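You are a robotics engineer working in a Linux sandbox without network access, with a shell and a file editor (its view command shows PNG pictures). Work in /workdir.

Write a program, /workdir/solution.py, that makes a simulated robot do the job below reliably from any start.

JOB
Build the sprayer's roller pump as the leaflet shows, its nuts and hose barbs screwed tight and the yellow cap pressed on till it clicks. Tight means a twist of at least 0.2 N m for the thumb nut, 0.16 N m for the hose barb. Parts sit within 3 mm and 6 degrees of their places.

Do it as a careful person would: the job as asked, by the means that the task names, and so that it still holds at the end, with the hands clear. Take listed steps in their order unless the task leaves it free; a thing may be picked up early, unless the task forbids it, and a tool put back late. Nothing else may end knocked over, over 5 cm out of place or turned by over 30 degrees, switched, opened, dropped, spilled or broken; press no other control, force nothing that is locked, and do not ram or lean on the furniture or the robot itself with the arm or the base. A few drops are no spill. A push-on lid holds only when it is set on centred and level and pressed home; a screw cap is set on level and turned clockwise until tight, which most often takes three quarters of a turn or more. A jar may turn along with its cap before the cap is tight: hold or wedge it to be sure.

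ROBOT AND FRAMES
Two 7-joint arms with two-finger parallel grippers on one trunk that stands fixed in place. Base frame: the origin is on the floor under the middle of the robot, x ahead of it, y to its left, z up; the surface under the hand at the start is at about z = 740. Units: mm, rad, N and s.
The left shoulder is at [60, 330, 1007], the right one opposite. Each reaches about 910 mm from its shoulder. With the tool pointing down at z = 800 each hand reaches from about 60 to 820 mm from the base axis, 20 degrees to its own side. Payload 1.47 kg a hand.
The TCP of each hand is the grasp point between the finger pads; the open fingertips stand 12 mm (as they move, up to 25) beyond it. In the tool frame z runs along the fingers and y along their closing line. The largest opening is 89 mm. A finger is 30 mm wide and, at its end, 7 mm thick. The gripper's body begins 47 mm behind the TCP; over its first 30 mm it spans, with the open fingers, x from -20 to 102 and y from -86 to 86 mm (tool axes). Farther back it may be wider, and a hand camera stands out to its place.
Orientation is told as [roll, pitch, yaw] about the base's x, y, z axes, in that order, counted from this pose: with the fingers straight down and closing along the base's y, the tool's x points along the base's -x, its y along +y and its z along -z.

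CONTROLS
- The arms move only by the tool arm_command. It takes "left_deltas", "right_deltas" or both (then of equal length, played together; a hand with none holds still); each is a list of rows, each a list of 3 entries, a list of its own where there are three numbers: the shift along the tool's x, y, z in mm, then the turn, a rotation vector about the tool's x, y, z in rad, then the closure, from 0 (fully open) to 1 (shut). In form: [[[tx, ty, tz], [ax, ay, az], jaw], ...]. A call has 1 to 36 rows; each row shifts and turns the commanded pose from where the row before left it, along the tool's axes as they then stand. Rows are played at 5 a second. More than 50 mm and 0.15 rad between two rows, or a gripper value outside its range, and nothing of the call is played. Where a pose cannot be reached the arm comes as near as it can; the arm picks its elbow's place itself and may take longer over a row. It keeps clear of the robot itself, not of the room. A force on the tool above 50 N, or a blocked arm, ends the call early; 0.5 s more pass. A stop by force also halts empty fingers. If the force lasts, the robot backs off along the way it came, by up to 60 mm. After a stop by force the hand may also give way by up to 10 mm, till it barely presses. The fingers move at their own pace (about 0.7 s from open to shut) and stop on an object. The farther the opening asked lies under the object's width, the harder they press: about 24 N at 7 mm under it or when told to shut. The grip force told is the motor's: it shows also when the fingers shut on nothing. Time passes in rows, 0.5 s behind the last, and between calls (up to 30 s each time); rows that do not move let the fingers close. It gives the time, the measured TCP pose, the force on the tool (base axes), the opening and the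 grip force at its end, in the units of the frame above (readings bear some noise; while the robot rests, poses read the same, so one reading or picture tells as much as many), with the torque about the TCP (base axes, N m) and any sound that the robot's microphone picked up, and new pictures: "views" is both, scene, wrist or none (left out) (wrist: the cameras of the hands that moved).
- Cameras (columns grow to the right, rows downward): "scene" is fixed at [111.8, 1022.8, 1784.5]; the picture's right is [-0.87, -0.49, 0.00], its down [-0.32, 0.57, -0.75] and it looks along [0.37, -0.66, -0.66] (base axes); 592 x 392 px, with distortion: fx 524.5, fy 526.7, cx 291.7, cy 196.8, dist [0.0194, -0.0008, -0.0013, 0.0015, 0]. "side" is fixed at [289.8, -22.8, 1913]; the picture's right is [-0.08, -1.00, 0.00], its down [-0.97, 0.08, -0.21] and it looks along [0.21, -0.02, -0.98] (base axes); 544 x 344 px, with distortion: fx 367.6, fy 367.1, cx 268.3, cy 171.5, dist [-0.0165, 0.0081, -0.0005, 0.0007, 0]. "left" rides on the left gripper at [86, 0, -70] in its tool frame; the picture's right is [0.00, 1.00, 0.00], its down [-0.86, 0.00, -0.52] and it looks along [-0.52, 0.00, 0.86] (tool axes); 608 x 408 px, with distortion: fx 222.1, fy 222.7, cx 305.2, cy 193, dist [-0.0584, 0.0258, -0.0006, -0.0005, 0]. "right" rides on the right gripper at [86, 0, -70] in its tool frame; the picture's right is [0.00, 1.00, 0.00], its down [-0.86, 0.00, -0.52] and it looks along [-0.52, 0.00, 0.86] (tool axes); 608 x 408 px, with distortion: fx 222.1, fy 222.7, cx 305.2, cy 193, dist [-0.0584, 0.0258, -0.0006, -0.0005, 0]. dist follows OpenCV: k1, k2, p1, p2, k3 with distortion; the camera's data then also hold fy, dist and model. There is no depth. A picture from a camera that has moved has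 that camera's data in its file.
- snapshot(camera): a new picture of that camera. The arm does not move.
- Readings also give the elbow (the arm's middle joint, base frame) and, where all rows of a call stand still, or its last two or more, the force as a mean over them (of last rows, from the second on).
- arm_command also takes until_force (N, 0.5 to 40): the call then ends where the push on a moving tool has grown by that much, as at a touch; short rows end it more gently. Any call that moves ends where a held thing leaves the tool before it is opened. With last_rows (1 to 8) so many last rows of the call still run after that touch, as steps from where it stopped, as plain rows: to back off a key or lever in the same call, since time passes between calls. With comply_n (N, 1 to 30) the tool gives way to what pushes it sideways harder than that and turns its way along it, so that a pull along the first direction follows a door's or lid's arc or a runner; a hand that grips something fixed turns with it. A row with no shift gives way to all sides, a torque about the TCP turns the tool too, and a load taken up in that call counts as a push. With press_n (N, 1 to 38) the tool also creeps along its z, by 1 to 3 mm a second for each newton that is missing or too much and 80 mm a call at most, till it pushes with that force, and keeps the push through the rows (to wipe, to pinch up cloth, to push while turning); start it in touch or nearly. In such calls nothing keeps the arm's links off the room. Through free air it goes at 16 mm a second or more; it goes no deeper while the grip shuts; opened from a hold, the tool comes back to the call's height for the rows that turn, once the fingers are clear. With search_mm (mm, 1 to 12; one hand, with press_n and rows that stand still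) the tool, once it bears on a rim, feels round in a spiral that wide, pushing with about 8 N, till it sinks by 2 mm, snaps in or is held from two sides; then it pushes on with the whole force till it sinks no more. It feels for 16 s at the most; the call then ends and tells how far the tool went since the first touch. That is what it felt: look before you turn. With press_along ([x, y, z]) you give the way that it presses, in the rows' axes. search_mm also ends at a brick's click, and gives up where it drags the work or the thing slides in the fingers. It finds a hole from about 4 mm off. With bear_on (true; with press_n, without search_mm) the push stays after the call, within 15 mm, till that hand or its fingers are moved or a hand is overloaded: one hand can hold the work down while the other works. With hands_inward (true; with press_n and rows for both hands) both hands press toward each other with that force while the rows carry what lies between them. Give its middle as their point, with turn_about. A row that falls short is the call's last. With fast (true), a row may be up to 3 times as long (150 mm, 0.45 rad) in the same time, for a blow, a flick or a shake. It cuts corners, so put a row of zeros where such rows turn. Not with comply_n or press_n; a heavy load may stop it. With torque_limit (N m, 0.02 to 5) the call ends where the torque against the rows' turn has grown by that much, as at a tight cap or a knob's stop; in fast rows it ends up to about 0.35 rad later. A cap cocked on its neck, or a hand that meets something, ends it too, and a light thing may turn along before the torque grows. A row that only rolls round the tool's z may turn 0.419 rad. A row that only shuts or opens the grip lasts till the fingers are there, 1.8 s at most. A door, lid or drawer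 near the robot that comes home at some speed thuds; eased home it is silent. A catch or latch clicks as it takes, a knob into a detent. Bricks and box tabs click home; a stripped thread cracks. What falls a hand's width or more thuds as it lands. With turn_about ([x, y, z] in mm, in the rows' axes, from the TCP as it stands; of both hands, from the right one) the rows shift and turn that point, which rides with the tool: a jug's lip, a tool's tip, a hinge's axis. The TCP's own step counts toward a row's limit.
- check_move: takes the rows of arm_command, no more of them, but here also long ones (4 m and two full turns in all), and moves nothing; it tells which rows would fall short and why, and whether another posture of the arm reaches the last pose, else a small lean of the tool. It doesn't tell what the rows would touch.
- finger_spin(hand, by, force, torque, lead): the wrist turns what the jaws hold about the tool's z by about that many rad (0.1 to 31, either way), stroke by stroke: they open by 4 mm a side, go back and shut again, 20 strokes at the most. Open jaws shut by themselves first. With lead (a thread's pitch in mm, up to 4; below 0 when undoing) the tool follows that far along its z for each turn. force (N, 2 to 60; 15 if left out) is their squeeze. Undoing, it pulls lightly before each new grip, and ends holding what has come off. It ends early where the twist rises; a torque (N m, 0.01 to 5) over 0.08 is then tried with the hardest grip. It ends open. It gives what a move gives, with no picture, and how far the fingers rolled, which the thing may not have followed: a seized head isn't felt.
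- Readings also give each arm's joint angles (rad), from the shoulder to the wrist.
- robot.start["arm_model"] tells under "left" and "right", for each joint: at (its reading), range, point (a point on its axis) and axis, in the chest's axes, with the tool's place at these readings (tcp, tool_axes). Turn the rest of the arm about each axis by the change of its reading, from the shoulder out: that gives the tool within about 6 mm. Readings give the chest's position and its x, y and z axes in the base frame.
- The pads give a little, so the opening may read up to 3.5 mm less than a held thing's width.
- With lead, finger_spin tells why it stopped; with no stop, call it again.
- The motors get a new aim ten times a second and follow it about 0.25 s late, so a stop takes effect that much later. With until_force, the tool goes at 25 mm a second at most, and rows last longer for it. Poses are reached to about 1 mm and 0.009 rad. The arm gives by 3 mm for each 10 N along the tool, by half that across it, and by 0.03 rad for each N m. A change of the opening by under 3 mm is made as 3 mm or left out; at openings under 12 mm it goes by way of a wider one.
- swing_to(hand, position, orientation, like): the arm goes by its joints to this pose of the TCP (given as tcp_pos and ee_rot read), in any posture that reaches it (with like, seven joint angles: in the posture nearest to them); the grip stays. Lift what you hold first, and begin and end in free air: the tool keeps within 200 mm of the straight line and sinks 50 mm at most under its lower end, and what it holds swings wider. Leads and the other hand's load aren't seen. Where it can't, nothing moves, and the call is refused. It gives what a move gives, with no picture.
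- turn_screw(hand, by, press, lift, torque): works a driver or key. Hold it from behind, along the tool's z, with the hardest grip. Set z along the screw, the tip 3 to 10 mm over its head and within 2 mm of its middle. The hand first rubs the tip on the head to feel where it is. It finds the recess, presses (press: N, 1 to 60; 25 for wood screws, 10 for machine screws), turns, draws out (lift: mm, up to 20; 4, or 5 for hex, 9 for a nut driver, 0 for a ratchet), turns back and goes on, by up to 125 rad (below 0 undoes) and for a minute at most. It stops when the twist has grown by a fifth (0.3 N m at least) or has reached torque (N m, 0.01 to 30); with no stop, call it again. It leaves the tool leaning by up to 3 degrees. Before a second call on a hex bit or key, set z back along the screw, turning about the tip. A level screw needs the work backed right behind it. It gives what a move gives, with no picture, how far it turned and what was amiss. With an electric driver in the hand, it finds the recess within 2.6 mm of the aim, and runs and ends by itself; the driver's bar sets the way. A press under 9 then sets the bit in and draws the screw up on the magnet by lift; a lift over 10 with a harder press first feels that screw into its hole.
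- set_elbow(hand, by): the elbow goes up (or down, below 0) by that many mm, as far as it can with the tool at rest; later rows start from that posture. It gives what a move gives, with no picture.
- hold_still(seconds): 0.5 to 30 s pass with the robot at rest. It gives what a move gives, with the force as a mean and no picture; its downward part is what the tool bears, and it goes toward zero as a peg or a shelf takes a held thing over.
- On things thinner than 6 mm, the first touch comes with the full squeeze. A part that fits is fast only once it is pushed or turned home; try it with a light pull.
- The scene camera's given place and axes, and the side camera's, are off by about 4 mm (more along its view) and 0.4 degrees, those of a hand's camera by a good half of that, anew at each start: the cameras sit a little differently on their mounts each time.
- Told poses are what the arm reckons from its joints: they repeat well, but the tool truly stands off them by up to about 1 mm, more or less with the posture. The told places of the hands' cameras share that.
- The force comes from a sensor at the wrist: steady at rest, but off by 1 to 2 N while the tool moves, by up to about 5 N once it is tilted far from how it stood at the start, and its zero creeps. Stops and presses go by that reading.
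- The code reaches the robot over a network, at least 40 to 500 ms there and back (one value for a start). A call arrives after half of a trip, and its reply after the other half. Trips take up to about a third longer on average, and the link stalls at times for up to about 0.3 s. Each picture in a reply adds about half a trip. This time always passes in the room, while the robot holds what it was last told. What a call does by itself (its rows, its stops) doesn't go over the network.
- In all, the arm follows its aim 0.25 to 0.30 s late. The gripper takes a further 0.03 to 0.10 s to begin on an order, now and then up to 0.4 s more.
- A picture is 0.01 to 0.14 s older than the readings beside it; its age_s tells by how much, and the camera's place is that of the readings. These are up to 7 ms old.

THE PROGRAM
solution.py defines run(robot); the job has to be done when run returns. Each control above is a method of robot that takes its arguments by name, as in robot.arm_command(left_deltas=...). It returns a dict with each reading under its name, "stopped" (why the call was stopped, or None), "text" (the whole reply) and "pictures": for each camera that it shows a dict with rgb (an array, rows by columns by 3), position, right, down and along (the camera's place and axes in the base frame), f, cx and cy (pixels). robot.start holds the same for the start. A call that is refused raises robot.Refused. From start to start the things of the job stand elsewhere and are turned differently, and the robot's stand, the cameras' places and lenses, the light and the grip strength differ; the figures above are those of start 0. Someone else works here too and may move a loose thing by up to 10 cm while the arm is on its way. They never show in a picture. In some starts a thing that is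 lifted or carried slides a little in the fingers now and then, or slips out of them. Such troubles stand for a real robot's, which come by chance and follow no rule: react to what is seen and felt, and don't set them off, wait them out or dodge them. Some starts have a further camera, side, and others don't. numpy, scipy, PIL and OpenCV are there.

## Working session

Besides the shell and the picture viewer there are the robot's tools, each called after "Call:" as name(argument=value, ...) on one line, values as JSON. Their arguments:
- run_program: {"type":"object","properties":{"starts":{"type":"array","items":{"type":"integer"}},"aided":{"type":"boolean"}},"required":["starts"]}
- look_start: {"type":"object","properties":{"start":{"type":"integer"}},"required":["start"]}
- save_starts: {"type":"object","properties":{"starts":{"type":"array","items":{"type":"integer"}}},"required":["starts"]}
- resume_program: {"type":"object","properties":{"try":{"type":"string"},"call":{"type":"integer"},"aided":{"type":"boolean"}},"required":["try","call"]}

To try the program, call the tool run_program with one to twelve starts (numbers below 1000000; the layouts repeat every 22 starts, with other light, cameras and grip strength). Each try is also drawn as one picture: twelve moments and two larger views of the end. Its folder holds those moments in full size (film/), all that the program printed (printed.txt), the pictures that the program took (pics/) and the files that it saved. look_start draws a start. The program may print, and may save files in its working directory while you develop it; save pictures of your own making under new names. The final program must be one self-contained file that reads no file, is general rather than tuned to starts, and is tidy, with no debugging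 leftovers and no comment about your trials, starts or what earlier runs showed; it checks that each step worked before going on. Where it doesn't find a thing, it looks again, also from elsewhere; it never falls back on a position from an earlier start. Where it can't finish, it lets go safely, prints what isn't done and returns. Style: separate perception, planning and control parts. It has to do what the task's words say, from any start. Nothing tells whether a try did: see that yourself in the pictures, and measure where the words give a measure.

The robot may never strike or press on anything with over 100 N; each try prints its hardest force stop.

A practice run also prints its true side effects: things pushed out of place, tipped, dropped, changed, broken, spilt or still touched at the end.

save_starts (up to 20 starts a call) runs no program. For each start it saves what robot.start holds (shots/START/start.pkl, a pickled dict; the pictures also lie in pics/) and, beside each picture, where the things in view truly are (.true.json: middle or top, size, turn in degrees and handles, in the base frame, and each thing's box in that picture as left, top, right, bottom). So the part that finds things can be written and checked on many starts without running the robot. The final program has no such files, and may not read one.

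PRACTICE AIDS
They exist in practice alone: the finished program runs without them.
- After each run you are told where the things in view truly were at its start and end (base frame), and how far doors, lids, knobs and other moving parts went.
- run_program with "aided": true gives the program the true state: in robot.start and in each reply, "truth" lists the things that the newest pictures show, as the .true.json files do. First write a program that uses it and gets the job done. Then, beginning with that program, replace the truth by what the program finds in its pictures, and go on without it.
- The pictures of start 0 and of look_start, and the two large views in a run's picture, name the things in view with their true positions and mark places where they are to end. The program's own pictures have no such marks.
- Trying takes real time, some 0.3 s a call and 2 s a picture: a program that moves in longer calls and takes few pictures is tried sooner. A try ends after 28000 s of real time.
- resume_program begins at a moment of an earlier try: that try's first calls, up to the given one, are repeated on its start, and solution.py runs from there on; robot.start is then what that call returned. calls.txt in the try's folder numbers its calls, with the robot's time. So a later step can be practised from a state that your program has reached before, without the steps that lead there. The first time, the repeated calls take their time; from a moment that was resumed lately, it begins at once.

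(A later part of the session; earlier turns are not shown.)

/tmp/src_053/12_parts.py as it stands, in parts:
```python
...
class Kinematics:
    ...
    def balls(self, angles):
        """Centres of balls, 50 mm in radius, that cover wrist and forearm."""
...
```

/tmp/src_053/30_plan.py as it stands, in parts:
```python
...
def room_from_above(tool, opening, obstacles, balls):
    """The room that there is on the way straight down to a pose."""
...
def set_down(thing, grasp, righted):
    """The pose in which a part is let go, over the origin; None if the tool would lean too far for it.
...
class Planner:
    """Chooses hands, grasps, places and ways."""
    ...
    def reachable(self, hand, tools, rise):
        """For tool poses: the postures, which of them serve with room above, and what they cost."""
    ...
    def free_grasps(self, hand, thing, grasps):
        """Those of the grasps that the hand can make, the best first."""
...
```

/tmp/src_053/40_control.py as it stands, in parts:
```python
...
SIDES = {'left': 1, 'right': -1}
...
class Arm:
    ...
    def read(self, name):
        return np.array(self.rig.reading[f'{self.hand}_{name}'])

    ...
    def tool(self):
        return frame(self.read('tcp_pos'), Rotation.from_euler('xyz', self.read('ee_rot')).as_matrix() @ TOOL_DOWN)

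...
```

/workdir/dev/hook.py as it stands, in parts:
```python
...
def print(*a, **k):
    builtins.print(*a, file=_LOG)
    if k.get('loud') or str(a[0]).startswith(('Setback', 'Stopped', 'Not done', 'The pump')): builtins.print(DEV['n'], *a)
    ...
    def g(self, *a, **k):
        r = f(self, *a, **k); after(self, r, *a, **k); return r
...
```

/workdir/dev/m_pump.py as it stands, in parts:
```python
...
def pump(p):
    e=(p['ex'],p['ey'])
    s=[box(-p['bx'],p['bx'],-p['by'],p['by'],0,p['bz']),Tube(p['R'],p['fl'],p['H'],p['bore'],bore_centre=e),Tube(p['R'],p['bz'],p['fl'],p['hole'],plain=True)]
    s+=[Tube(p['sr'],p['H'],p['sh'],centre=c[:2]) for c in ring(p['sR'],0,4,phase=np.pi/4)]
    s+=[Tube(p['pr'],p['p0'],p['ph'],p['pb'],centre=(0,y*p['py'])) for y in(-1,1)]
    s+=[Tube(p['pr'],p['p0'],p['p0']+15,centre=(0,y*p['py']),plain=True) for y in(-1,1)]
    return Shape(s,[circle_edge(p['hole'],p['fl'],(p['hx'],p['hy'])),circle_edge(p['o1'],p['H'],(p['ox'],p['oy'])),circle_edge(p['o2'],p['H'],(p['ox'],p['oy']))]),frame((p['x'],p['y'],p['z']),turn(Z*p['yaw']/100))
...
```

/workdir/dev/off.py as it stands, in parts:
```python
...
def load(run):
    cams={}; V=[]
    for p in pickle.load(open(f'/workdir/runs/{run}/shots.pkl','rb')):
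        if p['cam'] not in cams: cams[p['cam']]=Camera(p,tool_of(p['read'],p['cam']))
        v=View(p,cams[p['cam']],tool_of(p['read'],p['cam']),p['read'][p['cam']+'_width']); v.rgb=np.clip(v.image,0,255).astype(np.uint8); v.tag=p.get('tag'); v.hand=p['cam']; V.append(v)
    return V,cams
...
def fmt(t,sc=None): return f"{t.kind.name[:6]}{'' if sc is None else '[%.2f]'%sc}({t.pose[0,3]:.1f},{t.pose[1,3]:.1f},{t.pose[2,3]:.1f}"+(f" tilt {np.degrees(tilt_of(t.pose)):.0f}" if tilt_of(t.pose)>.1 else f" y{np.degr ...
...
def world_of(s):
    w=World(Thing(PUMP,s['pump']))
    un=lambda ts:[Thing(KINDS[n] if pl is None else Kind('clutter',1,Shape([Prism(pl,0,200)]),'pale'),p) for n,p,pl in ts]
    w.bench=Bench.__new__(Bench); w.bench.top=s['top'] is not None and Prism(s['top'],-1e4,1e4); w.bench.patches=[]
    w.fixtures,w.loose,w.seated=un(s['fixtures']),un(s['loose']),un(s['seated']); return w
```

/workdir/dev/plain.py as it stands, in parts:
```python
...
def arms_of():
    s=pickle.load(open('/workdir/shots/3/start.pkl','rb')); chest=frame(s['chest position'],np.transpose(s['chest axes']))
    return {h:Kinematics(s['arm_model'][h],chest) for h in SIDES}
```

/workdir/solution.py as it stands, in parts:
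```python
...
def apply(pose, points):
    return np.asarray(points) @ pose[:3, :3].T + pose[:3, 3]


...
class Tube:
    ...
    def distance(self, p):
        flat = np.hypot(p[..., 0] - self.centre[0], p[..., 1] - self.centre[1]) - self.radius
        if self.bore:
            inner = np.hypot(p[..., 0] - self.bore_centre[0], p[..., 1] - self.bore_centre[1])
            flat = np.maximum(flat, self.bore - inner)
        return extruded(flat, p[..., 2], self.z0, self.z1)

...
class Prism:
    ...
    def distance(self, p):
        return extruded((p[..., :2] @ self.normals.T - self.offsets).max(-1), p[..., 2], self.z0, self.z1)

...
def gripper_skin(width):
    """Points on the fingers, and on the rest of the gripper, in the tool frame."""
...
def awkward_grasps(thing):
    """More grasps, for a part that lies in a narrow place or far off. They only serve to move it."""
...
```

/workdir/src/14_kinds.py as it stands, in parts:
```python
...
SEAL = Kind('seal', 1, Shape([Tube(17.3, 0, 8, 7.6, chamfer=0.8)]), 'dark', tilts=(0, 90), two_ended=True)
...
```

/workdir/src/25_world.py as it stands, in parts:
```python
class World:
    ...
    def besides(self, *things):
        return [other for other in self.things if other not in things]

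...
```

Call:
resume_program(try="057_start5", call=183)

```text
start 5: the program ran to its end; ended at 2951 s after 1376 calls; force stops 0; side effects: none; picture: runs/058_start5/film.png
truly, at the start (base frame, mm): slotted rotor middle [653.0, 356.0, 792.0], turned 26.0 degrees; pump roller middle [728.0, -15.0, 762.0], turned 168.0 degrees; pump roller middle [644.0, -215.0, 762.0], turned -131.0 degrees; pump roller middle [444.0, 87.0, 762.0], turned 51.0 degrees; pump roller middle [424.0, -153.0, 762.0], turned -25.0 degrees; pump roller middle [482.0, -248.0, 762.0], turned 4.0 degrees; pump roller middle [663.0, -61.0, 762.0], turned -106.0 degrees; pump roller middle [711.0, 157.0, 762.0], turned 21.0 degrees; pump roller middle [647.0, -131.0, 762.0], turned 47.0 degrees; end plate middle [615.0, 554.0, 752.0], turned 59.0 degrees; shaft seal middle [367.0, 237.0, 744.0], turned 64.0 degrees; pump bearing middle [733.0, 299.0, 745.0], turned -23.0 degrees; thumb nut middle [314.0, -26.0, 751.0], turned -34.0 degrees; thumb nut middle [413.0, -7.0, 751.0], turned -82.0 degrees; thumb nut middle [823.0, -225.0, 751.0], turned -18.0 degrees; thumb nut middle [767.0, -303.0, 751.0], turned 163.0 degrees
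truly, at the end (base frame, mm): slotted rotor middle [600.0, 100.0, 808.0], turned -135.0 degrees; pump roller middle [576.0, 76.0, 792.0], turned 149.0 degrees; pump roller middle [577.0, 124.0, 792.0], turned -157.0 degrees; pump roller middle [633.0, 99.0, 792.0], turned 3.0 degrees; pump roller middle [601.0, 132.0, 792.0], turned -8.0 degrees; pump roller middle [568.0, 100.0, 792.0], turned -100.0 degrees; pump roller middle [624.0, 123.0, 792.0], turned 63.0 degrees; pump roller middle [600.0, 66.0, 792.0], turned -155.0 degrees; end plate middle [601.0, 100.0, 827.0], turned -90.0 degrees; shaft seal middle [600.0, 100.0, 827.0], turned 81.0 degrees; pump bearing middle [600.0, 100.0, 836.0], turned 107.0 degrees; thumb nut middle [641.0, 141.0, 834.0], turned -110.0 degrees; thumb nut middle [559.0, 141.0, 834.0], turned -87.0 degrees; thumb nut middle [641.0, 59.0, 834.0], turned 38.0 degrees; thumb nut middle [559.0, 59.0, 834.0], turned 175.0 degrees; hose barb middle [600.0, 0.0, 811.0], turned 116.0 degrees
0 The pump: resuming (np.float64(0.5414213562373368), '/workdir/runs/057_start5/state183.pkl')
241 Setback: the rotor is not where it was.
296 Setback: the right arm did not get there: it fell short.
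626 Setback: the end plate has shifted in the fingers.
806 Setback: the right arm did not get there: stopped (right hand): the held thing left the tool; the commanded pose is now the measured one.
1052 Setback: the thumb nut has left the fingers.
1237 Setback: the seal has left the fingers.
1559 The pump: seats left 0
```

Call:
resume_program(try="057_start3", call=173)

```text
start 3: the program ran to its end; ended at 2708 s after 1150 calls; force stops 0; side effects: none; picture: runs/059_start3/film.png
truly, at the start (base frame, mm): slotted rotor middle [429.0, 292.0, 792.0], turned -167.0 degrees; pump roller middle [657.0, -178.0, 762.0], turned 48.0 degrees; pump roller middle [709.0, -231.0, 762.0], turned -75.0 degrees; pump roller middle [414.0, -67.0, 762.0], turned -100.0 degrees; pump roller middle [632.0, -301.0, 762.0], turned 96.0 degrees; pump roller middle [474.0, -191.0, 762.0], turned 129.0 degrees; pump roller middle [433.0, -300.0, 762.0], turned -5.0 degrees; pump roller middle [883.0, -169.0, 762.0], turned 3.0 degrees; pump roller middle [734.0, 4.0, 762.0], turned 45.0 degrees; end plate middle [654.0, 487.0, 752.0], turned -153.0 degrees; shaft seal middle [675.0, 242.0, 744.0], turned 23.0 degrees; pump bearing middle [532.0, 275.0, 745.0], turned -84.0 degrees; thumb nut middle [652.0, -252.0, 751.0], turned -61.0 degrees; thumb nut middle [383.0, -194.0, 751.0], turned -34.0 degrees; thumb nut middle [744.0, -292.0, 751.0], turned 25.0 degrees; thumb nut middle [737.0, -171.0, 751.0], turned -177.0 degrees
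truly, at the end (base frame, mm): slotted rotor middle [600.0, 50.0, 808.0], turned 88.0 degrees; pump roller middle [577.0, 76.0, 792.0], turned 10.0 degrees; pump roller middle [568.0, 51.0, 792.0], turned -59.0 degrees; pump roller middle [633.0, 50.0, 792.0], turned -86.0 degrees; pump roller middle [601.0, 84.0, 792.0], turned 170.0 degrees; pump roller middle [624.0, 26.0, 792.0], turned 7.0 degrees; pump roller middle [624.0, 74.0, 792.0], turned 11.0 degrees; pump roller middle [600.0, 17.0, 792.0], turned 119.0 degrees; pump roller middle [577.0, 27.0, 792.0], turned 45.0 degrees; end plate middle [601.0, 50.0, 827.0], turned -180.0 degrees; shaft seal middle [683.0, 77.0, 751.0], turned 37.0 degrees; pump bearing middle [531.0, 277.0, 745.0], turned -83.0 degrees; thumb nut middle [559.0, 91.0, 834.0], turned -37.0 degrees; thumb nut middle [641.0, 91.0, 834.0], turned -9.0 degrees; thumb nut middle [559.0, 9.0, 834.0], turned -20.0 degrees; thumb nut middle [641.0, 9.0, 834.0], turned -98.0 degrees
0 The pump: resuming (np.float64(0.6414213562372848), '/workdir/runs/057_start3/state173.pkl')
703 Setback: the right arm did not get there: stopped (right hand): the held thing left the tool; the commanded pose is now the measured one.
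761 Setback: the right arm did not get there: stopped (right hand): the held thing left the tool; the commanded pose is now the measured one.
1026 Setback: there is no way to fetch the seal.
1068 Setback: there is no way to fetch the seal.
1110 Setback: there is no way to fetch the seal.
1152 Setback: there is no way to fetch the seal.
1194 Setback: there is no way to fetch the seal.
1237 Setback: there is no way to fetch the seal.
1279 Setback: there is no way to fetch the seal.
1321 Setback: there is no way to fetch the seal.
1323 The pump: seats left 5
```

Call:
resume_program(try="057_start10", call=142)

```text
start 10: the program ran to its end; ended at 2264 s after 990 calls; force stops 0; side effects: none; picture: runs/060_start10/film.png
truly, at the start (base frame, mm): slotted rotor middle [450.0, 224.0, 792.0], turned 135.0 degrees; pump roller middle [484.0, -70.0, 762.0], turned 21.0 degrees; pump roller middle [482.0, -265.0, 762.0], turned 146.0 degrees; pump roller middle [466.0, 94.0, 762.0], turned 22.0 degrees; pump roller middle [757.0, -130.0, 762.0], turned -173.0 degrees; pump roller middle [794.0, -252.0, 762.0], turned 72.0 degrees; pump roller middle [642.0, -327.0, 762.0], turned 150.0 degrees; pump roller middle [761.0, -77.0, 762.0], turned 83.0 degrees; pump roller middle [443.0, -161.0, 762.0], turned -103.0 degrees; end plate middle [497.0, 403.0, 752.0], turned -73.0 degrees; shaft seal middle [891.0, 258.0, 744.0], turned 123.0 degrees; pump bearing middle [727.0, 192.0, 745.0], turned 43.0 degrees; thumb nut middle [750.0, -440.0, 751.0], turned -116.0 degrees; thumb nut middle [717.0, -275.0, 751.0], turned 83.0 degrees; thumb nut middle [739.0, -386.0, 751.0], turned 21.0 degrees; thumb nut middle [713.0, -180.0, 751.0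], turned 164.0 degrees
truly, at the end (base frame, mm): slotted rotor middle [600.0, 0.0, 808.0], turned 136.0 degrees; pump roller middle [567.0, 0.0, 792.0], turned 30.0 degrees; pump roller middle [601.0, -34.0, 792.0], turned -154.0 degrees; pump roller middle [577.0, 23.0, 792.0], turned -9.0 degrees; pump roller middle [633.0, 0.0, 792.0], turned 122.0 degrees; pump roller middle [624.0, 23.0, 792.0], turned 101.0 degrees; pump roller middle [624.0, -22.0, 792.0], turned 120.0 degrees; pump roller middle [600.0, 34.0, 792.0], turned -145.0 degrees; pump roller middle [577.0, -24.0, 792.0], turned -96.0 degrees; end plate middle [601.0, 0.0, 827.0], turned -90.0 degrees; shaft seal middle [601.0, 0.0, 827.0], turned 45.0 degrees; pump bearing middle [601.0, 0.0, 836.0], turned -48.0 degrees; thumb nut middle [559.0, -41.0, 834.0], turned -76.0 degrees; thumb nut middle [641.0, 41.0, 834.0], turned 105.0 degrees; thumb nut middle [641.0, -41.0, 834.0], turned -156.0 degrees; thumb nut middle [559.0, 41.0, 834.0], turned 158.0 degrees
0 The pump: resuming (np.float64(0.673205080756914), '/workdir/runs/057_start10/state142.pkl')
343 Setback: the right arm did not get there: stopped in row 6 (right hand): the held thing left the tool; the commanded pose is now the measured one.
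1132 The pump: seats left 0
```

```bash
cd /workdir; ls -l --time-style=full-iso runs/058_start5/log.txt runs/059_start3/log.txt runs/060_start10/log.txt runs/058_start5/state183.pkl runs/059_start3/state173.pkl runs/060_start10/state142.pkl; for r in 058_start5 059_start3 060_start10; do grep -o "cpu[0-9.]*" runs/$r/log.txt | cut -c4- | python -c "import sys; v=[float(x) for x in sys.stdin]; print(sum(v), sorted(v)[-12:])"; done; grep -n "# map\|# plan\|perched\|Setback" runs/059_start3/log.txt | tail -12 | cut -c1-400; ls runs/059_start3/state*.pkl | tail -30 | tr '\n' ' '; nproc; uptime
```

```text
-rw-r--r-- 1 agent agent 123031 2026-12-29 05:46:03.466891029 +0000 runs/058_start5/log.txt
-rw-r--r-- 1 agent agent   9042 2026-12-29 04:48:49.466675707 +0000 runs/058_start5/state183.pkl
-rw-r--r-- 1 agent agent  98400 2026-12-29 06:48:12.209428805 +0000 runs/059_start3/log.txt
-rw-r--r-- 1 agent agent   9079 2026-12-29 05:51:11.730609241 +0000 runs/059_start3/state173.pkl
-rw-r--r-- 1 agent agent  92875 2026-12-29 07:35:56.965300152 +0000 runs/060_start10/log.txt
-rw-r--r-- 1 agent agent   9390 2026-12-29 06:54:00.672851753 +0000 runs/060_start10/state142.pkl
1198.5 [1.6, 2.6, 6.9, 55.5, 124.2, 128.3, 128.7, 135.3, 143.4, 149.6, 153.4, 156.3]
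1221.4 [2.0, 67.5, 98.0, 98.8, 100.7, 108.6, 109.6, 112.6, 120.7, 124.3, 131.1, 134.4]
225.0 [1.2, 1.2, 1.3, 1.3, 1.3, 1.6, 1.6, 1.7, 6.5, 21.6, 57.1, 121.1]
984:Setback: there is no way to fetch the seal.
1008:   # map ['pump body(600.3,49.2,739.8 y-0.3)', 'rotor(600.8,49.7,752.3 y-3.8)', 'roller(633.5,48.9,770.4)', 'roller(624.7,72.7,770.4)', 'roller(601.4,83.1,770.3)', 'roller(577.2,75.8,770.3)', 'roller(567.5,50.4,770.4)', 'roller(576.7,26.8,770.4)', 'roller(599.7,16.7,770.4)', 'roller(623.5,25.4,770.4)', 'end plate(600.9,49.2,815.2 y0.3)', 'thumb nut(641.5,90.0,823.3)', 'thumb nut(559.6,90.5,82
1010:Setback: there is no way to fetch the seal.
1035:   # map ['pump body(600.3,49.2,739.8 y-0.3)', 'rotor(600.8,49.7,752.3 y-3.8)', 'roller(633.5,48.9,770.4)', 'roller(624.7,72.7,770.4)', 'roller(601.4,83.1,770.3)', 'roller(577.2,75.8,770.3)', 'roller(567.5,50.4,770.4)', 'roller(576.7,26.8,770.4)', 'roller(599.7,16.7,770.4)', 'roller(623.5,25.4,770.4)', 'end plate(600.9,49.2,815.2 y0.3)', 'thumb nut(641.5,90.0,823.3)', 'thumb nut(559.6,90.5,82
1036:   # perched seal(600.5,49.2,833.7) 0.74
1039:Setback: there is no way to fetch the seal.
1063:   # map ['pump body(600.3,49.2,739.8 y-0.3)', 'rotor(600.8,49.7,752.3 y-3.8)', 'roller(633.5,48.9,770.4)', 'roller(624.7,72.7,770.4)', 'roller(601.4,83.1,770.3)', 'roller(577.2,75.8,770.3)', 'roller(567.5,50.4,770.4)', 'roller(576.7,26.8,770.4)', 'roller(599.7,16.7,770.4)', 'roller(623.5,25.4,770.4)', 'end plate(600.9,49.2,815.2 y0.3)', 'thumb nut(641.5,90.0,823.3)', 'thumb nut(559.6,90.5,82
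1064:   # perched seal(600.1,49.2,833.3) 0.67
1067:Setback: there is no way to fetch the seal.
1091:   # map ['pump body(600.3,49.2,739.8 y-0.3)', 'rotor(600.8,49.7,752.3 y-3.8)', 'roller(633.5,48.9,770.4)', 'roller(624.7,72.7,770.4)', 'roller(601.4,83.1,770.3)', 'roller(577.2,75.8,770.3)', 'roller(567.5,50.4,770.4)', 'roller(576.7,26.8,770.4)', 'roller(599.7,16.7,770.4)', 'roller(623.5,25.4,770.4)', 'end plate(600.9,49.2,815.2 y0.3)', 'thumb nut(641.5,90.0,823.3)', 'thumb nut(559.6,90.5,82
1092:   # perched seal(600.7,49.1,833.7 tilt 6) 0.69
1095:Setback: there is no way to fetch the seal.
runs/059_start3/state1279.pkl runs/059_start3/state1321.pkl runs/059_start3/state173.pkl runs/059_start3/state215.pkl runs/059_start3/state237.pkl runs/059_start3/state259.pkl runs/059_start3/state284.pkl runs/059_start3/state308.pkl runs/059_start3/state332.pkl runs/059_start3/state356.pkl runs/059_start3/state371.pkl runs/059_start3/state393.pkl runs/059_start3/state409.pkl runs/059_start3/state432.pkl runs/059_start3/state449.pkl runs/059_start3/state473.pkl runs/059_start3/state517.pkl runs/059_start3/state540.pkl runs/059_start3/state606.pkl runs/059_start3/state673.pkl runs/059_start3/state690.pkl runs/059_start3/state705.pkl runs/059_start3/state749.pkl runs/059_start3/state763.pkl runs/059_start3/state806.pkl runs/059_start3/state821.pkl runs/059_start3/state838.pkl runs/059_start3/state905.pkl runs/059_start3/state919.pkl runs/059_start3/state983.pkl 2
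 07:37:36 up 1 day,  5:47,  0 users,  load average: 0.17, 0.09, 0.09
```

```bash
cd /workdir && cat > /tmp/p3.py <<'E'
exec(open('/workdir/dev/plain.py').read())
import collections
for f in ('1025','1067','1109','1151'):
    try: s=pickle.load(open(f'/workdir/runs/059_start3/state{int(f)+1}.pkl','rb'))
    except FileNotFoundError: continue
    print(f,[fmt(t) for t in world_of(s).loose])
s=pickle.load(open('/workdir/runs/059_start3/state1026.pkl','rb'))
w=world_of(s); P=Planner(w,arms_of()); t=[t for t in w.loose if t.kind is SEAL][0]; print(t.middle,t.axis,w.pump.middle)
for hand in SIDES:
  for go in (neat_grasps,awkward_grasps):
    G=go(t); ang,fine,strain=P.reachable(hand,[g.tool for g in G],40)
    rooms=[room_from_above(g.tool,g.span+7,w.besides(t),P.arms[hand].balls(a)[0]) for g,a,f in zip(G,ang,fine) if f]
    k=np.argsort(rooms)[::-1][:3]; GG=[g for g,f in zip(G,fine) if f]
    print(hand,go.__name__,len(G),fine.sum(),np.sort(rooms)[::-1][:8],[(GG[i].tool[:3,2].round(2),GG[i].tool[:3,1].round(2)) for i in k])
    F=list(P.free_grasps(hand,t,G)); print('  free',len(F),'setdown',[sum(set_down(t,g,r) is not None for g in F) for r in (True,False)])
E
ls runs/059_start3/state1*.pkl | tr '\n' ' '; OMP_NUM_THREADS=1 python /tmp/p3.py
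```

```text
runs/059_start3/state1026.pkl runs/059_start3/state1068.pkl runs/059_start3/state1110.pkl runs/059_start3/state1152.pkl runs/059_start3/state1194.pkl runs/059_start3/state1237.pkl runs/059_start3/state1279.pkl runs/059_start3/state1321.pkl runs/059_start3/state173.pkl 1025 ['cap(574.8,210.8,740.3)', 'bearin(530.2,276.6,740.0)', 'hose b(552.3,-343.7,756.2 tilt 97)', 'hose b(434.0,37.5,757.1 tilt 98)', 'seal(681.5,76.7,748.2 tilt 24)']
1067 ['cap(571.9,200.9,752.1 tilt 89)', 'bearin(530.0,276.6,740.8)', 'hose b(434.3,38.4,757.1 tilt 99)', 'hose b(552.0,-342.8,756.7 tilt 98)', 'seal(681.2,77.0,747.6 tilt 27)']
1109 ['cap(575.3,221.3,752.0 tilt 89)', 'bearin(529.7,276.4,739.9)', 'hose b(552.2,-343.3,756.9 tilt 98)', 'hose b(434.5,37.4,757.5 tilt 98)', 'seal(681.6,77.1,747.2 tilt 26)']
1151 ['cap(574.1,210.5,740.5)', 'bearin(530.4,276.2,740.1)', 'hose b(434.0,37.2,757.3 tilt 98)', 'hose b(552.2,-344.0,755.8 tilt 96)', 'seal(681.8,77.7,745.9 tilt 27)']
[683.1   76.56 751.83] [ 0.4  -0.03  0.91] [600.36  49.27 788.99]
left neat_grasps 6 2 [ -4.94 -15.13] [(array([-0.12,  0.01, -0.99]), array([-0.08, -1.  ,  0.  ])), (array([ 0.18, -0.02, -0.98]), array([-0.08, -1.  ,  0.  ]))]
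  free 0 setdown [0, 0]
left awkward_grasps 480 125 [-2.51 -3.26 -3.76 -4.43 -4.53 -4.68 -4.83 -4.94] [(array([-0.12,  0.11, -0.99]), array([ 0.23, -0.96, -0.14])), (array([-0.12,  0.07, -0.99]), array([ 0.11, -0.99, -0.09])), (array([-0.12, -0.  , -0.99]), array([-0.13, -0.99,  0.02]))]
  free 0 setdown [0, 0]
right neat_grasps 6 1 [-15.13] [(array([ 0.18, -0.02, -0.98]), array([-0.08, -1.  ,  0.  ]))]
  free 0 setdown [0, 0]
right awkward_grasps 480 82 [ -7.35  -7.7   -7.78  -8.53  -8.82  -9.04 -10.41 -10.51] [(array([ 0.07,  0.16, -0.99]), array([ 0.23, -0.96, -0.14])), (array([ 0.03,  0.27, -0.96]), array([ 0.45, -0.86, -0.23])), (array([ 0.05,  0.22, -0.97]), array([ 0.34, -0.92, -0.19]))]
  free 0 setdown [0, 0]
```

```bash
cd /workdir && cat >> /tmp/p3.py <<'E'
print('----')
G=awkward_grasps(t); hand='left'; ang,fine,strain=P.reachable(hand,[g.tool for g in G],40)
res=[]
for g,a,f in zip(G,ang,fine):
    r=room_from_above(g.tool,g.span+7,w.besides(t),None); res.append((r,f,g))
res.sort(key=lambda r:-r[0])
for r,f,g in res[:14]:
    fi,rest=(apply(g.tool,p) for p in gripper_skin(round(g.span+7)))
    o=min(w.besides(t),key=lambda o:min(o.distance(fi).min()-1,o.distance(rest).min()-5)); k=o.distance(fi).argmin(); k2=o.distance(rest).argmin()
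    print('%.1f'%r,f,g.tool[:3,2].round(2),g.tool[:3,0].round(2),o.kind.name,'fing %.1f'%o.distance(fi).min(),fi[k].round(0),'rest %.1f'%o.distance(rest).min(),rest[k2].round(0))
E
OMP_NUM_THREADS=1 python /tmp/p3.py | sed -n '/----/,$p'; sed -n '/^class Kinematics/,/^class Kind/p' solution.py | head -80
```

```text
----
3.5 False [-0.4   0.03 -0.91] [-0.8  -0.51  0.33] pump body fing 4.5 [680. 103. 752.] rest 20.1 [648.  13. 858.]
3.4 False [-0.4   0.03 -0.91] [-0.85 -0.39  0.36] pump body fing 4.4 [681.  99. 752.] rest 25.3 [642.  23. 861.]
3.3 False [-0.4   0.03 -0.91] [-0.65 -0.71  0.26] thumb nut fing 81.8 [685.  85. 804.] rest 8.3 [655.   6. 854.]
3.3 False [-0.4   0.03 -0.91] [-0.73 -0.61  0.3 ] thumb nut fing 81.1 [709.  54. 792.] rest 8.3 [656.   3. 854.]
2.5 False [-0.4   0.03 -0.91] [-0.89 -0.27  0.38] pump body fing 3.5 [682.  55. 750.] rest 27.5 [693.  65. 822.]
2.1 False [-0.4   0.03 -0.91] [-0.91  0.12  0.4 ] pump body fing 3.1 [681.  49. 750.] rest 21.6 [687.  39. 824.]
1.8 False [-0.4   0.03 -0.91] [-0.92 -0.01  0.4 ] pump body fing 2.8 [680.  49. 750.] rest 21.7 [654.  88. 858.]
1.7 False [-0.4   0.03 -0.91] [-0.91 -0.14  0.4 ] pump body fing 2.7 [680.  48. 750.] rest 23.4 [653.  79. 858.]
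1.6 False [-0.17  0.21 -0.96] [ 0.82  0.58 -0.02] leaflet fing 49.3 [732.  66. 753.] rest 6.6 [814. 122. 829.]
1.6 False [-0.4   0.03 -0.91] [ 0.56  0.8  -0.22] pump body fing 2.6 [659.  88. 761.] rest 17.1 [672.  94. 801.]
1.0 False [-0.4   0.03 -0.91] [-0.88  0.25  0.4 ] pump body fing 2.1 [670.  51. 755.] rest 18.4 [681.  34. 827.]
0.2 False [-0.4   0.03 -0.91] [-0.56 -0.8   0.22] thumb nut fing 28.6 [674.  91. 809.] rest 5.2 [659.  91. 838.]
-1.2 False [-0.19  0.24 -0.95] [0.74 0.67 0.02] thumb nut fing 27.3 [673.  91. 810.] rest 3.8 [657.  94. 836.]
-1.2 False [-0.42 -0.8  -0.43] [ 0.21 -0.55  0.81] leaflet fing 50.0 [735. 111. 758.] rest 3.8 [785. 123. 757.]
class Kinematics:
    """An arm's joints. Postures are sought with the elbow straight up, the third joint at zero."""

    FREE = [0, 1, 3, 4, 5, 6]
    LEAST_BEND = 0.6
    WRIST_GAP = 225.0

    def __init__(self, model, chest):
        self.home = np.array(model['at'])
        self.limits = np.array(model['range'])
        self.points = apply(chest, model['point'])
        self.axes = unit(model['axis']) @ chest[:3, :3].T
        self.tool = chest @ frame(model['tcp'], Rotation.from_matrix(np.transpose(model['tool_axes'])).as_matrix())
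        self.shoulder = self.points[0]

    def forward(self, angles):
        """Tool poses, joint points and joint axes for rows of joint angles."""
        count = len(angles)
        chain = np.tile(np.eye(4), (count, 1, 1))
        points, axes = np.zeros((count, 7, 3)), np.zeros((count, 7, 3))
        for i, (point, axis) in enumerate(zip(self.points, self.axes)):
            points[:, i] = chain[:, :3, :3] @ point + chain[:, :3, 3]
            axes[:, i] = chain[:, :3, :3] @ axis
            link = np.tile(np.eye(4), (count, 1, 1))
            link[:, :3, :3] = Rotation.from_rotvec(np.outer(angles[:, i] - self.home[i], axis)).as_matrix()
            link[:, :3, 3] = point - link[:, :3, :3] @ point
            chain = chain @ link
        return chain @ self.tool, points, axes

    def solve(self, poses):
        """Joint angles for tool poses, and which of them are well within the arm's reach."""
        poses = np.asarray(poses).reshape(-1, 4, 4)
        out = poses[:, :3, 3] - 200 * poses[:, :3, 2] - self.shoulder
        bearing = np.arctan2(out[:, 1], out[:, 0])
        angles = np.tile([0, 0.3, 0, 1.8, 0, 1.0, 0], (len(poses), 1))
        angles[:, 0] = bearing * np.sign(self.axes[0, 2])
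        tools, _, axes = self.forward(angles)
        across = np.cross(tools[:, :3, 1], poses[:, :3, 1])
        angles[:, 6] = np.arctan2(np.sum(across * axes[:, 6], 1), np.sum(tools[:, :3, 1] * poses[:, :3, 1], 1))
        for _ in range(25):
            tools, points, axes = self.forward(angles)
            spin = Rotation.from_matrix(poses[:, :3, :3] @ tools[:, :3, :3].transpose(0, 2, 1)).as_rotvec()
            error = np.hstack([(poses[:, :3, 3] - tools[:, :3, 3]) / 300, spin])
            if norm(error).max() < 1e-3:
                break
            lever = np.cross(axes, tools[:, None, :3, 3] - points) / 300
            effect = np.concatenate([lever, axes], axis=2)[:, self.FREE]
            step = np.linalg.solve(effect @ effect.transpose(0, 2, 1) + 5e-4 * np.eye(6), effect @ error[..., None])
            angles[:, self.FREE] += step[..., 0] / np.maximum(1, abs(step).max(axis=1) / 0.4)
        angles[:, 6] = wrap(angles[:, 6])
        within = ((angles > self.limits[:, 0] + 0.15) & (angles < self.limits[:, 1] - 0.15)).all(axis=1)
        at_ease = (angles[:, 3] > self.LEAST_BEND) & (angles[:, 5] > -0.4)
        return angles, within & at_ease & (norm(error) < 4e-3) & self.clear_of_robot(points[:, 5])

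    def clear_of_robot(self, wrists):
        """Which places of the wrist keep it away from the trunk and from the other arm's shoulder."""
        return np.all([norm(wrists[:, :2] - post) > self.WRIST_GAP for post in (0, self.shoulder[:2] * [1, -1])], 0)

    def reaches(self, pose):
        return bool(self.solve(pose)[1].all())

    def within_reach(self, pose):
        """The pose, moved toward or away from the shoulder as far as it takes for the arm to reach it."""
        inward = unit((self.shoulder - pose[:3, 3]) * [1, 1, 0])
        steps = sorted(range(-100, 400, 10), key=abs)
        poses = [pose] if self.reaches(pose) else [shifted(pose, step * inward) for step in steps]
        return poses[int(self.solve(poses)[1].argmax())]

    def balls(self, angles):
        """Centres of balls, 50 mm in radius, that cover wrist and forearm."""
        tools, points, axes = self.forward(np.atleast_2d(angles))
        elbow, wrist = points[:, 3], points[:, 5]
        neck = [tools[:, :3, 3] - back * tools[:, :3, 2] for back in (175, 210, 245)]
        forearm = [wrist + share * (elbow - wrist) + side * 45 * axes[:, 5]
                   for share in (0, 0.2, 0.4, 0.7) for side in (-1, 1)]
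        return np.stack(neck + forearm + [(neck[2] + wrist) / 2], axis=1)


class Kind:
```

```bash
cd /workdir; ls; ls src dev; wc -l src/*; cat dev/build.sh
```

```text
dev
pics
runs
shots
solution.py
src
start0
truths.txt
dev:
against.py
askew.py
base0.py
build.sh
calib.py
collect.py
cover.py
diag.py
drops.py
ed.py
hook.py
kin0.py
light.py
m_grip.py
m_parts.py
m_parts2.py
m_pump.py
maps.py
mk.sh
moved.py
off.py
perch.py
plain.py
run1.py
see.py
sh.py
sum.sh
surv.py
t_map.py
t_plan.py
t_world.py
truth.py
vis0.py
worlds
x1.py
x10.py
x11.py
x12.py
x13.py
x14.py
x15.py
x16.py
x17.py
x2.py
x3.py
x4.py
x5.py
x6.py
x7.py
x8.py
x9.py

src:
00_head.py
10_geom.py
12_parts.py
14_kinds.py
20_view.py
25_world.py
30_plan.py
40_control.py
45_hands.py
50_job.py
    15 src/00_head.py
   272 src/10_geom.py
   144 src/12_parts.py
   137 src/14_kinds.py
   517 src/20_view.py
   109 src/25_world.py
   509 src/30_plan.py
   195 src/40_control.py
   150 src/45_hands.py
   329 src/50_job.py
  2377 total
#!/bin/bash
# usage: build.sh [extra dev files...]
cd /workdir; cat src/*.py "$@" > solution.py; python -m py_compile solution.py && rm -rf __pycache__; wc -l solution.py
```

```bash
cd /workdir; diff -r /tmp/src_053 src | head -300; cat /tmp/p3.py
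```

```text
diff -r /tmp/src_053/14_kinds.py src/14_kinds.py
19,20c19,20
<     def rests(self):
<         """Lists of rotations in which the thing can rest: one for each tilt and, if it leans, each quarter circle."""
---
>     def rests(self, leaning=False):
>         """Lists of rotations in which the thing can rest, or lean on something: one for each tilt and quarter circle."""
23c23,24
<         for tilt in self.tilts:
---
>         leans = np.radians((20, 45, 70) if self.two_ended or self.shape.reach > 50 else (20, 45, 70, 110, 135, 160))
>         for tilt in leans if leaning else self.tilts:
27c28
<             for yaws in np.split(np.arange(24) * np.pi / 12, 4)[2 * self.two_ended:]:
---
>             for yaws in np.split(np.arange(24) * np.pi / 12, 4)[2 * (self.two_ended and not leaning):]:
diff -r /tmp/src_053/20_view.py src/20_view.py
352a353,356
> def touches(thing, others):
>     return any(other.distance(apply(thing.pose, thing.kind.skin)).min() < 6 for other in others)
> 
> 
364,365c368,384
< def recognise(kinds, view, pixel, views, others):
<     """The resting thing of one of the kinds that best explains the views near a pixel's line of sight; its score."""
---
> def leaning_things(kinds, view, pixel, views, others):
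>     """Things near a pixel's line of sight that might lean on something, each fitted to the views at any tilt."""
>     guesses = [guess_rest(kind, rotations, TABLE, view, pixel, views[:4])
>                for kind in kinds if not kind.levels for rotations in kind.rests(leaning=True)]
>     least = max([0.5] + [score for _, score in guesses]) - 0.2
>     for thing in (thing for thing, score in guesses if score > least):
>         for _ in range(2):
>             fit([thing], np.diag([4, 4, 2, 0.15, 0.15, 0.15]) ** 2, views, others)
>         if apart(thing, others) and thing.corners[:, 2].min() > TABLE - 4:
>             yield thing.base_down()
> 
> 
> def recognise(kinds, view, pixel, views, others, thorough):
>     """The resting thing of one of the kinds that best explains the views near a pixel's line of sight; its score.
> 
>     Leaning things are weighed too in a thorough search, and where a likely thing that touches another fits poorly.
>     """
371,376c390
<     scores = {thing: examine(thing, views, others) for thing, score in guesses if score > least}
<     if not scores:
<         return None, 0.0
< 
<     def merit(thing):
<         return scores[thing][0] + scores[thing][1] / 2
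---
>     scores = {None: np.zeros(2)}
378,382c392,402
<     best = max(scores, key=merit)
<     if scores[best][0] < 0.6 and sum(scores[best]) > DOUBTFUL:
<         scores.update({thing: examine(thing, views, others) for thing in best.slid() if apart(thing, others)})
<         best = max(scores, key=merit)
<     return best, sum(scores[best])
---
>     def best_with(things, handicap=0.0):
>         scores.update({thing: np.subtract(examine(thing, views, others), (handicap, 0)) for thing in things})
>         winner = max(scores, key=lambda thing: scores[thing] @ (1, 0.5))
>         return winner, scores[winner][0], scores[winner].sum()
> 
>     best, edges, score = best_with(thing for thing, score in guesses if score > least)
>     if edges < 0.6 and score > DOUBTFUL:
>         best, edges, score = best_with(thing for thing in best.slid() if apart(thing, others))
>     if edges < 0.6 and (thorough or (score > LIKELY and touches(best, others))):
>         best, edges, score = best_with(leaning_things(kinds, view, pixel, views, others), 0.1)
>     return best, score
385c405
< def detect(kinds, views, known, trust=anywhere, enough=1):
---
> def detect(kinds, views, known, trust=anywhere, enough=1, thorough=False):
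394c414
<         explained = [thing for thing in known + sure if thing.kind.colour == colour] if leftovers else None
---
>         explained = [thing for thing in known + sure if thorough or thing.kind.colour == colour] if leftovers else None
407c427
<             thing, score = recognise(kinds, view, pixel, witnesses, others)
---
>             thing, score = recognise(kinds, view, pixel, witnesses, others, thorough)
diff -r /tmp/src_053/25_world.py src/25_world.py
31c31
<     def add_found(self, kinds, views, into):
---
>     def add_found(self, kinds, views, into, thorough=False):
35,36c35,37
<             if group:
<                 for score, thing in detect(group, views, self.things, self.trust, sum(map(self.lacking, group))):
---
>             enough = sum(map(self.lacking, group))
>             if enough:
>                 for score, thing in detect(group, views, self.things, self.trust, enough, thorough):
54c55,56
<         self.add_found(LARGE_PARTS, views, self.loose)
---
>         for thorough in (False, True):
>             self.add_found(LARGE_PARTS, views, self.loose, thorough)
diff -r /tmp/src_053/50_job.py src/50_job.py
76c76
<         """Looks for a lacking part: on top of the pump, then in its seats, then closely at what might be one."""
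---
>         """Looks for a lacking part: on top of the pump, in its seats, leaning on things, and closely at what may be one."""
84a85
>         world.add_found([kind], views, world.loose, thorough=True)
exec(open('/workdir/dev/plain.py').read())
import collections
for f in ('1025','1067','1109','1151'):
    try: s=pickle.load(open(f'/workdir/runs/059_start3/state{int(f)+1}.pkl','rb'))
    except FileNotFoundError: continue
    print(f,[fmt(t) for t in world_of(s).loose])
s=pickle.load(open('/workdir/runs/059_start3/state1026.pkl','rb'))
w=world_of(s); P=Planner(w,arms_of()); t=[t for t in w.loose if t.kind is SEAL][0]; print(t.middle,t.axis,w.pump.middle)
for hand in SIDES:
  for go in (neat_grasps,awkward_grasps):
    G=go(t); ang,fine,strain=P.reachable(hand,[g.tool for g in G],40)
    rooms=[room_from_above(g.tool,g.span+7,w.besides(t),P.arms[hand].balls(a)[0]) for g,a,f in zip(G,ang,fine) if f]
    k=np.argsort(rooms)[::-1][:3]; GG=[g for g,f in zip(G,fine) if f]
    print(hand,go.__name__,len(G),fine.sum(),np.sort(rooms)[::-1][:8],[(GG[i].tool[:3,2].round(2),GG[i].tool[:3,1].round(2)) for i in k])
    F=list(P.free_grasps(hand,t,G)); print('  free',len(F),'setdown',[sum(set_down(t,g,r) is not None for g in F) for r in (True,False)])
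print('----')
G=awkward_grasps(t); hand='left'; ang,fine,strain=P.reachable(hand,[g.tool for g in G],40)
res=[]
for g,a,f in zip(G,ang,fine):
    r=room_from_above(g.tool,g.span+7,w.besides(t),None); res.append((r,f,g))
res.sort(key=lambda r:-r[0])
for r,f,g in res[:14]:
    fi,rest=(apply(g.tool,p) for p in gripper_skin(round(g.span+7)))
    o=min(w.besides(t),key=lambda o:min(o.distance(fi).min()-1,o.distance(rest).min()-5)); k=o.distance(fi).argmin(); k2=o.distance(rest).argmin()
    print('%.1f'%r,f,g.tool[:3,2].round(2),g.tool[:3,0].round(2),o.kind.name,'fing %.1f'%o.distance(fi).min(),fi[k].round(0),'rest %.1f'%o.distance(rest).min(),rest[k2].round(0))
```

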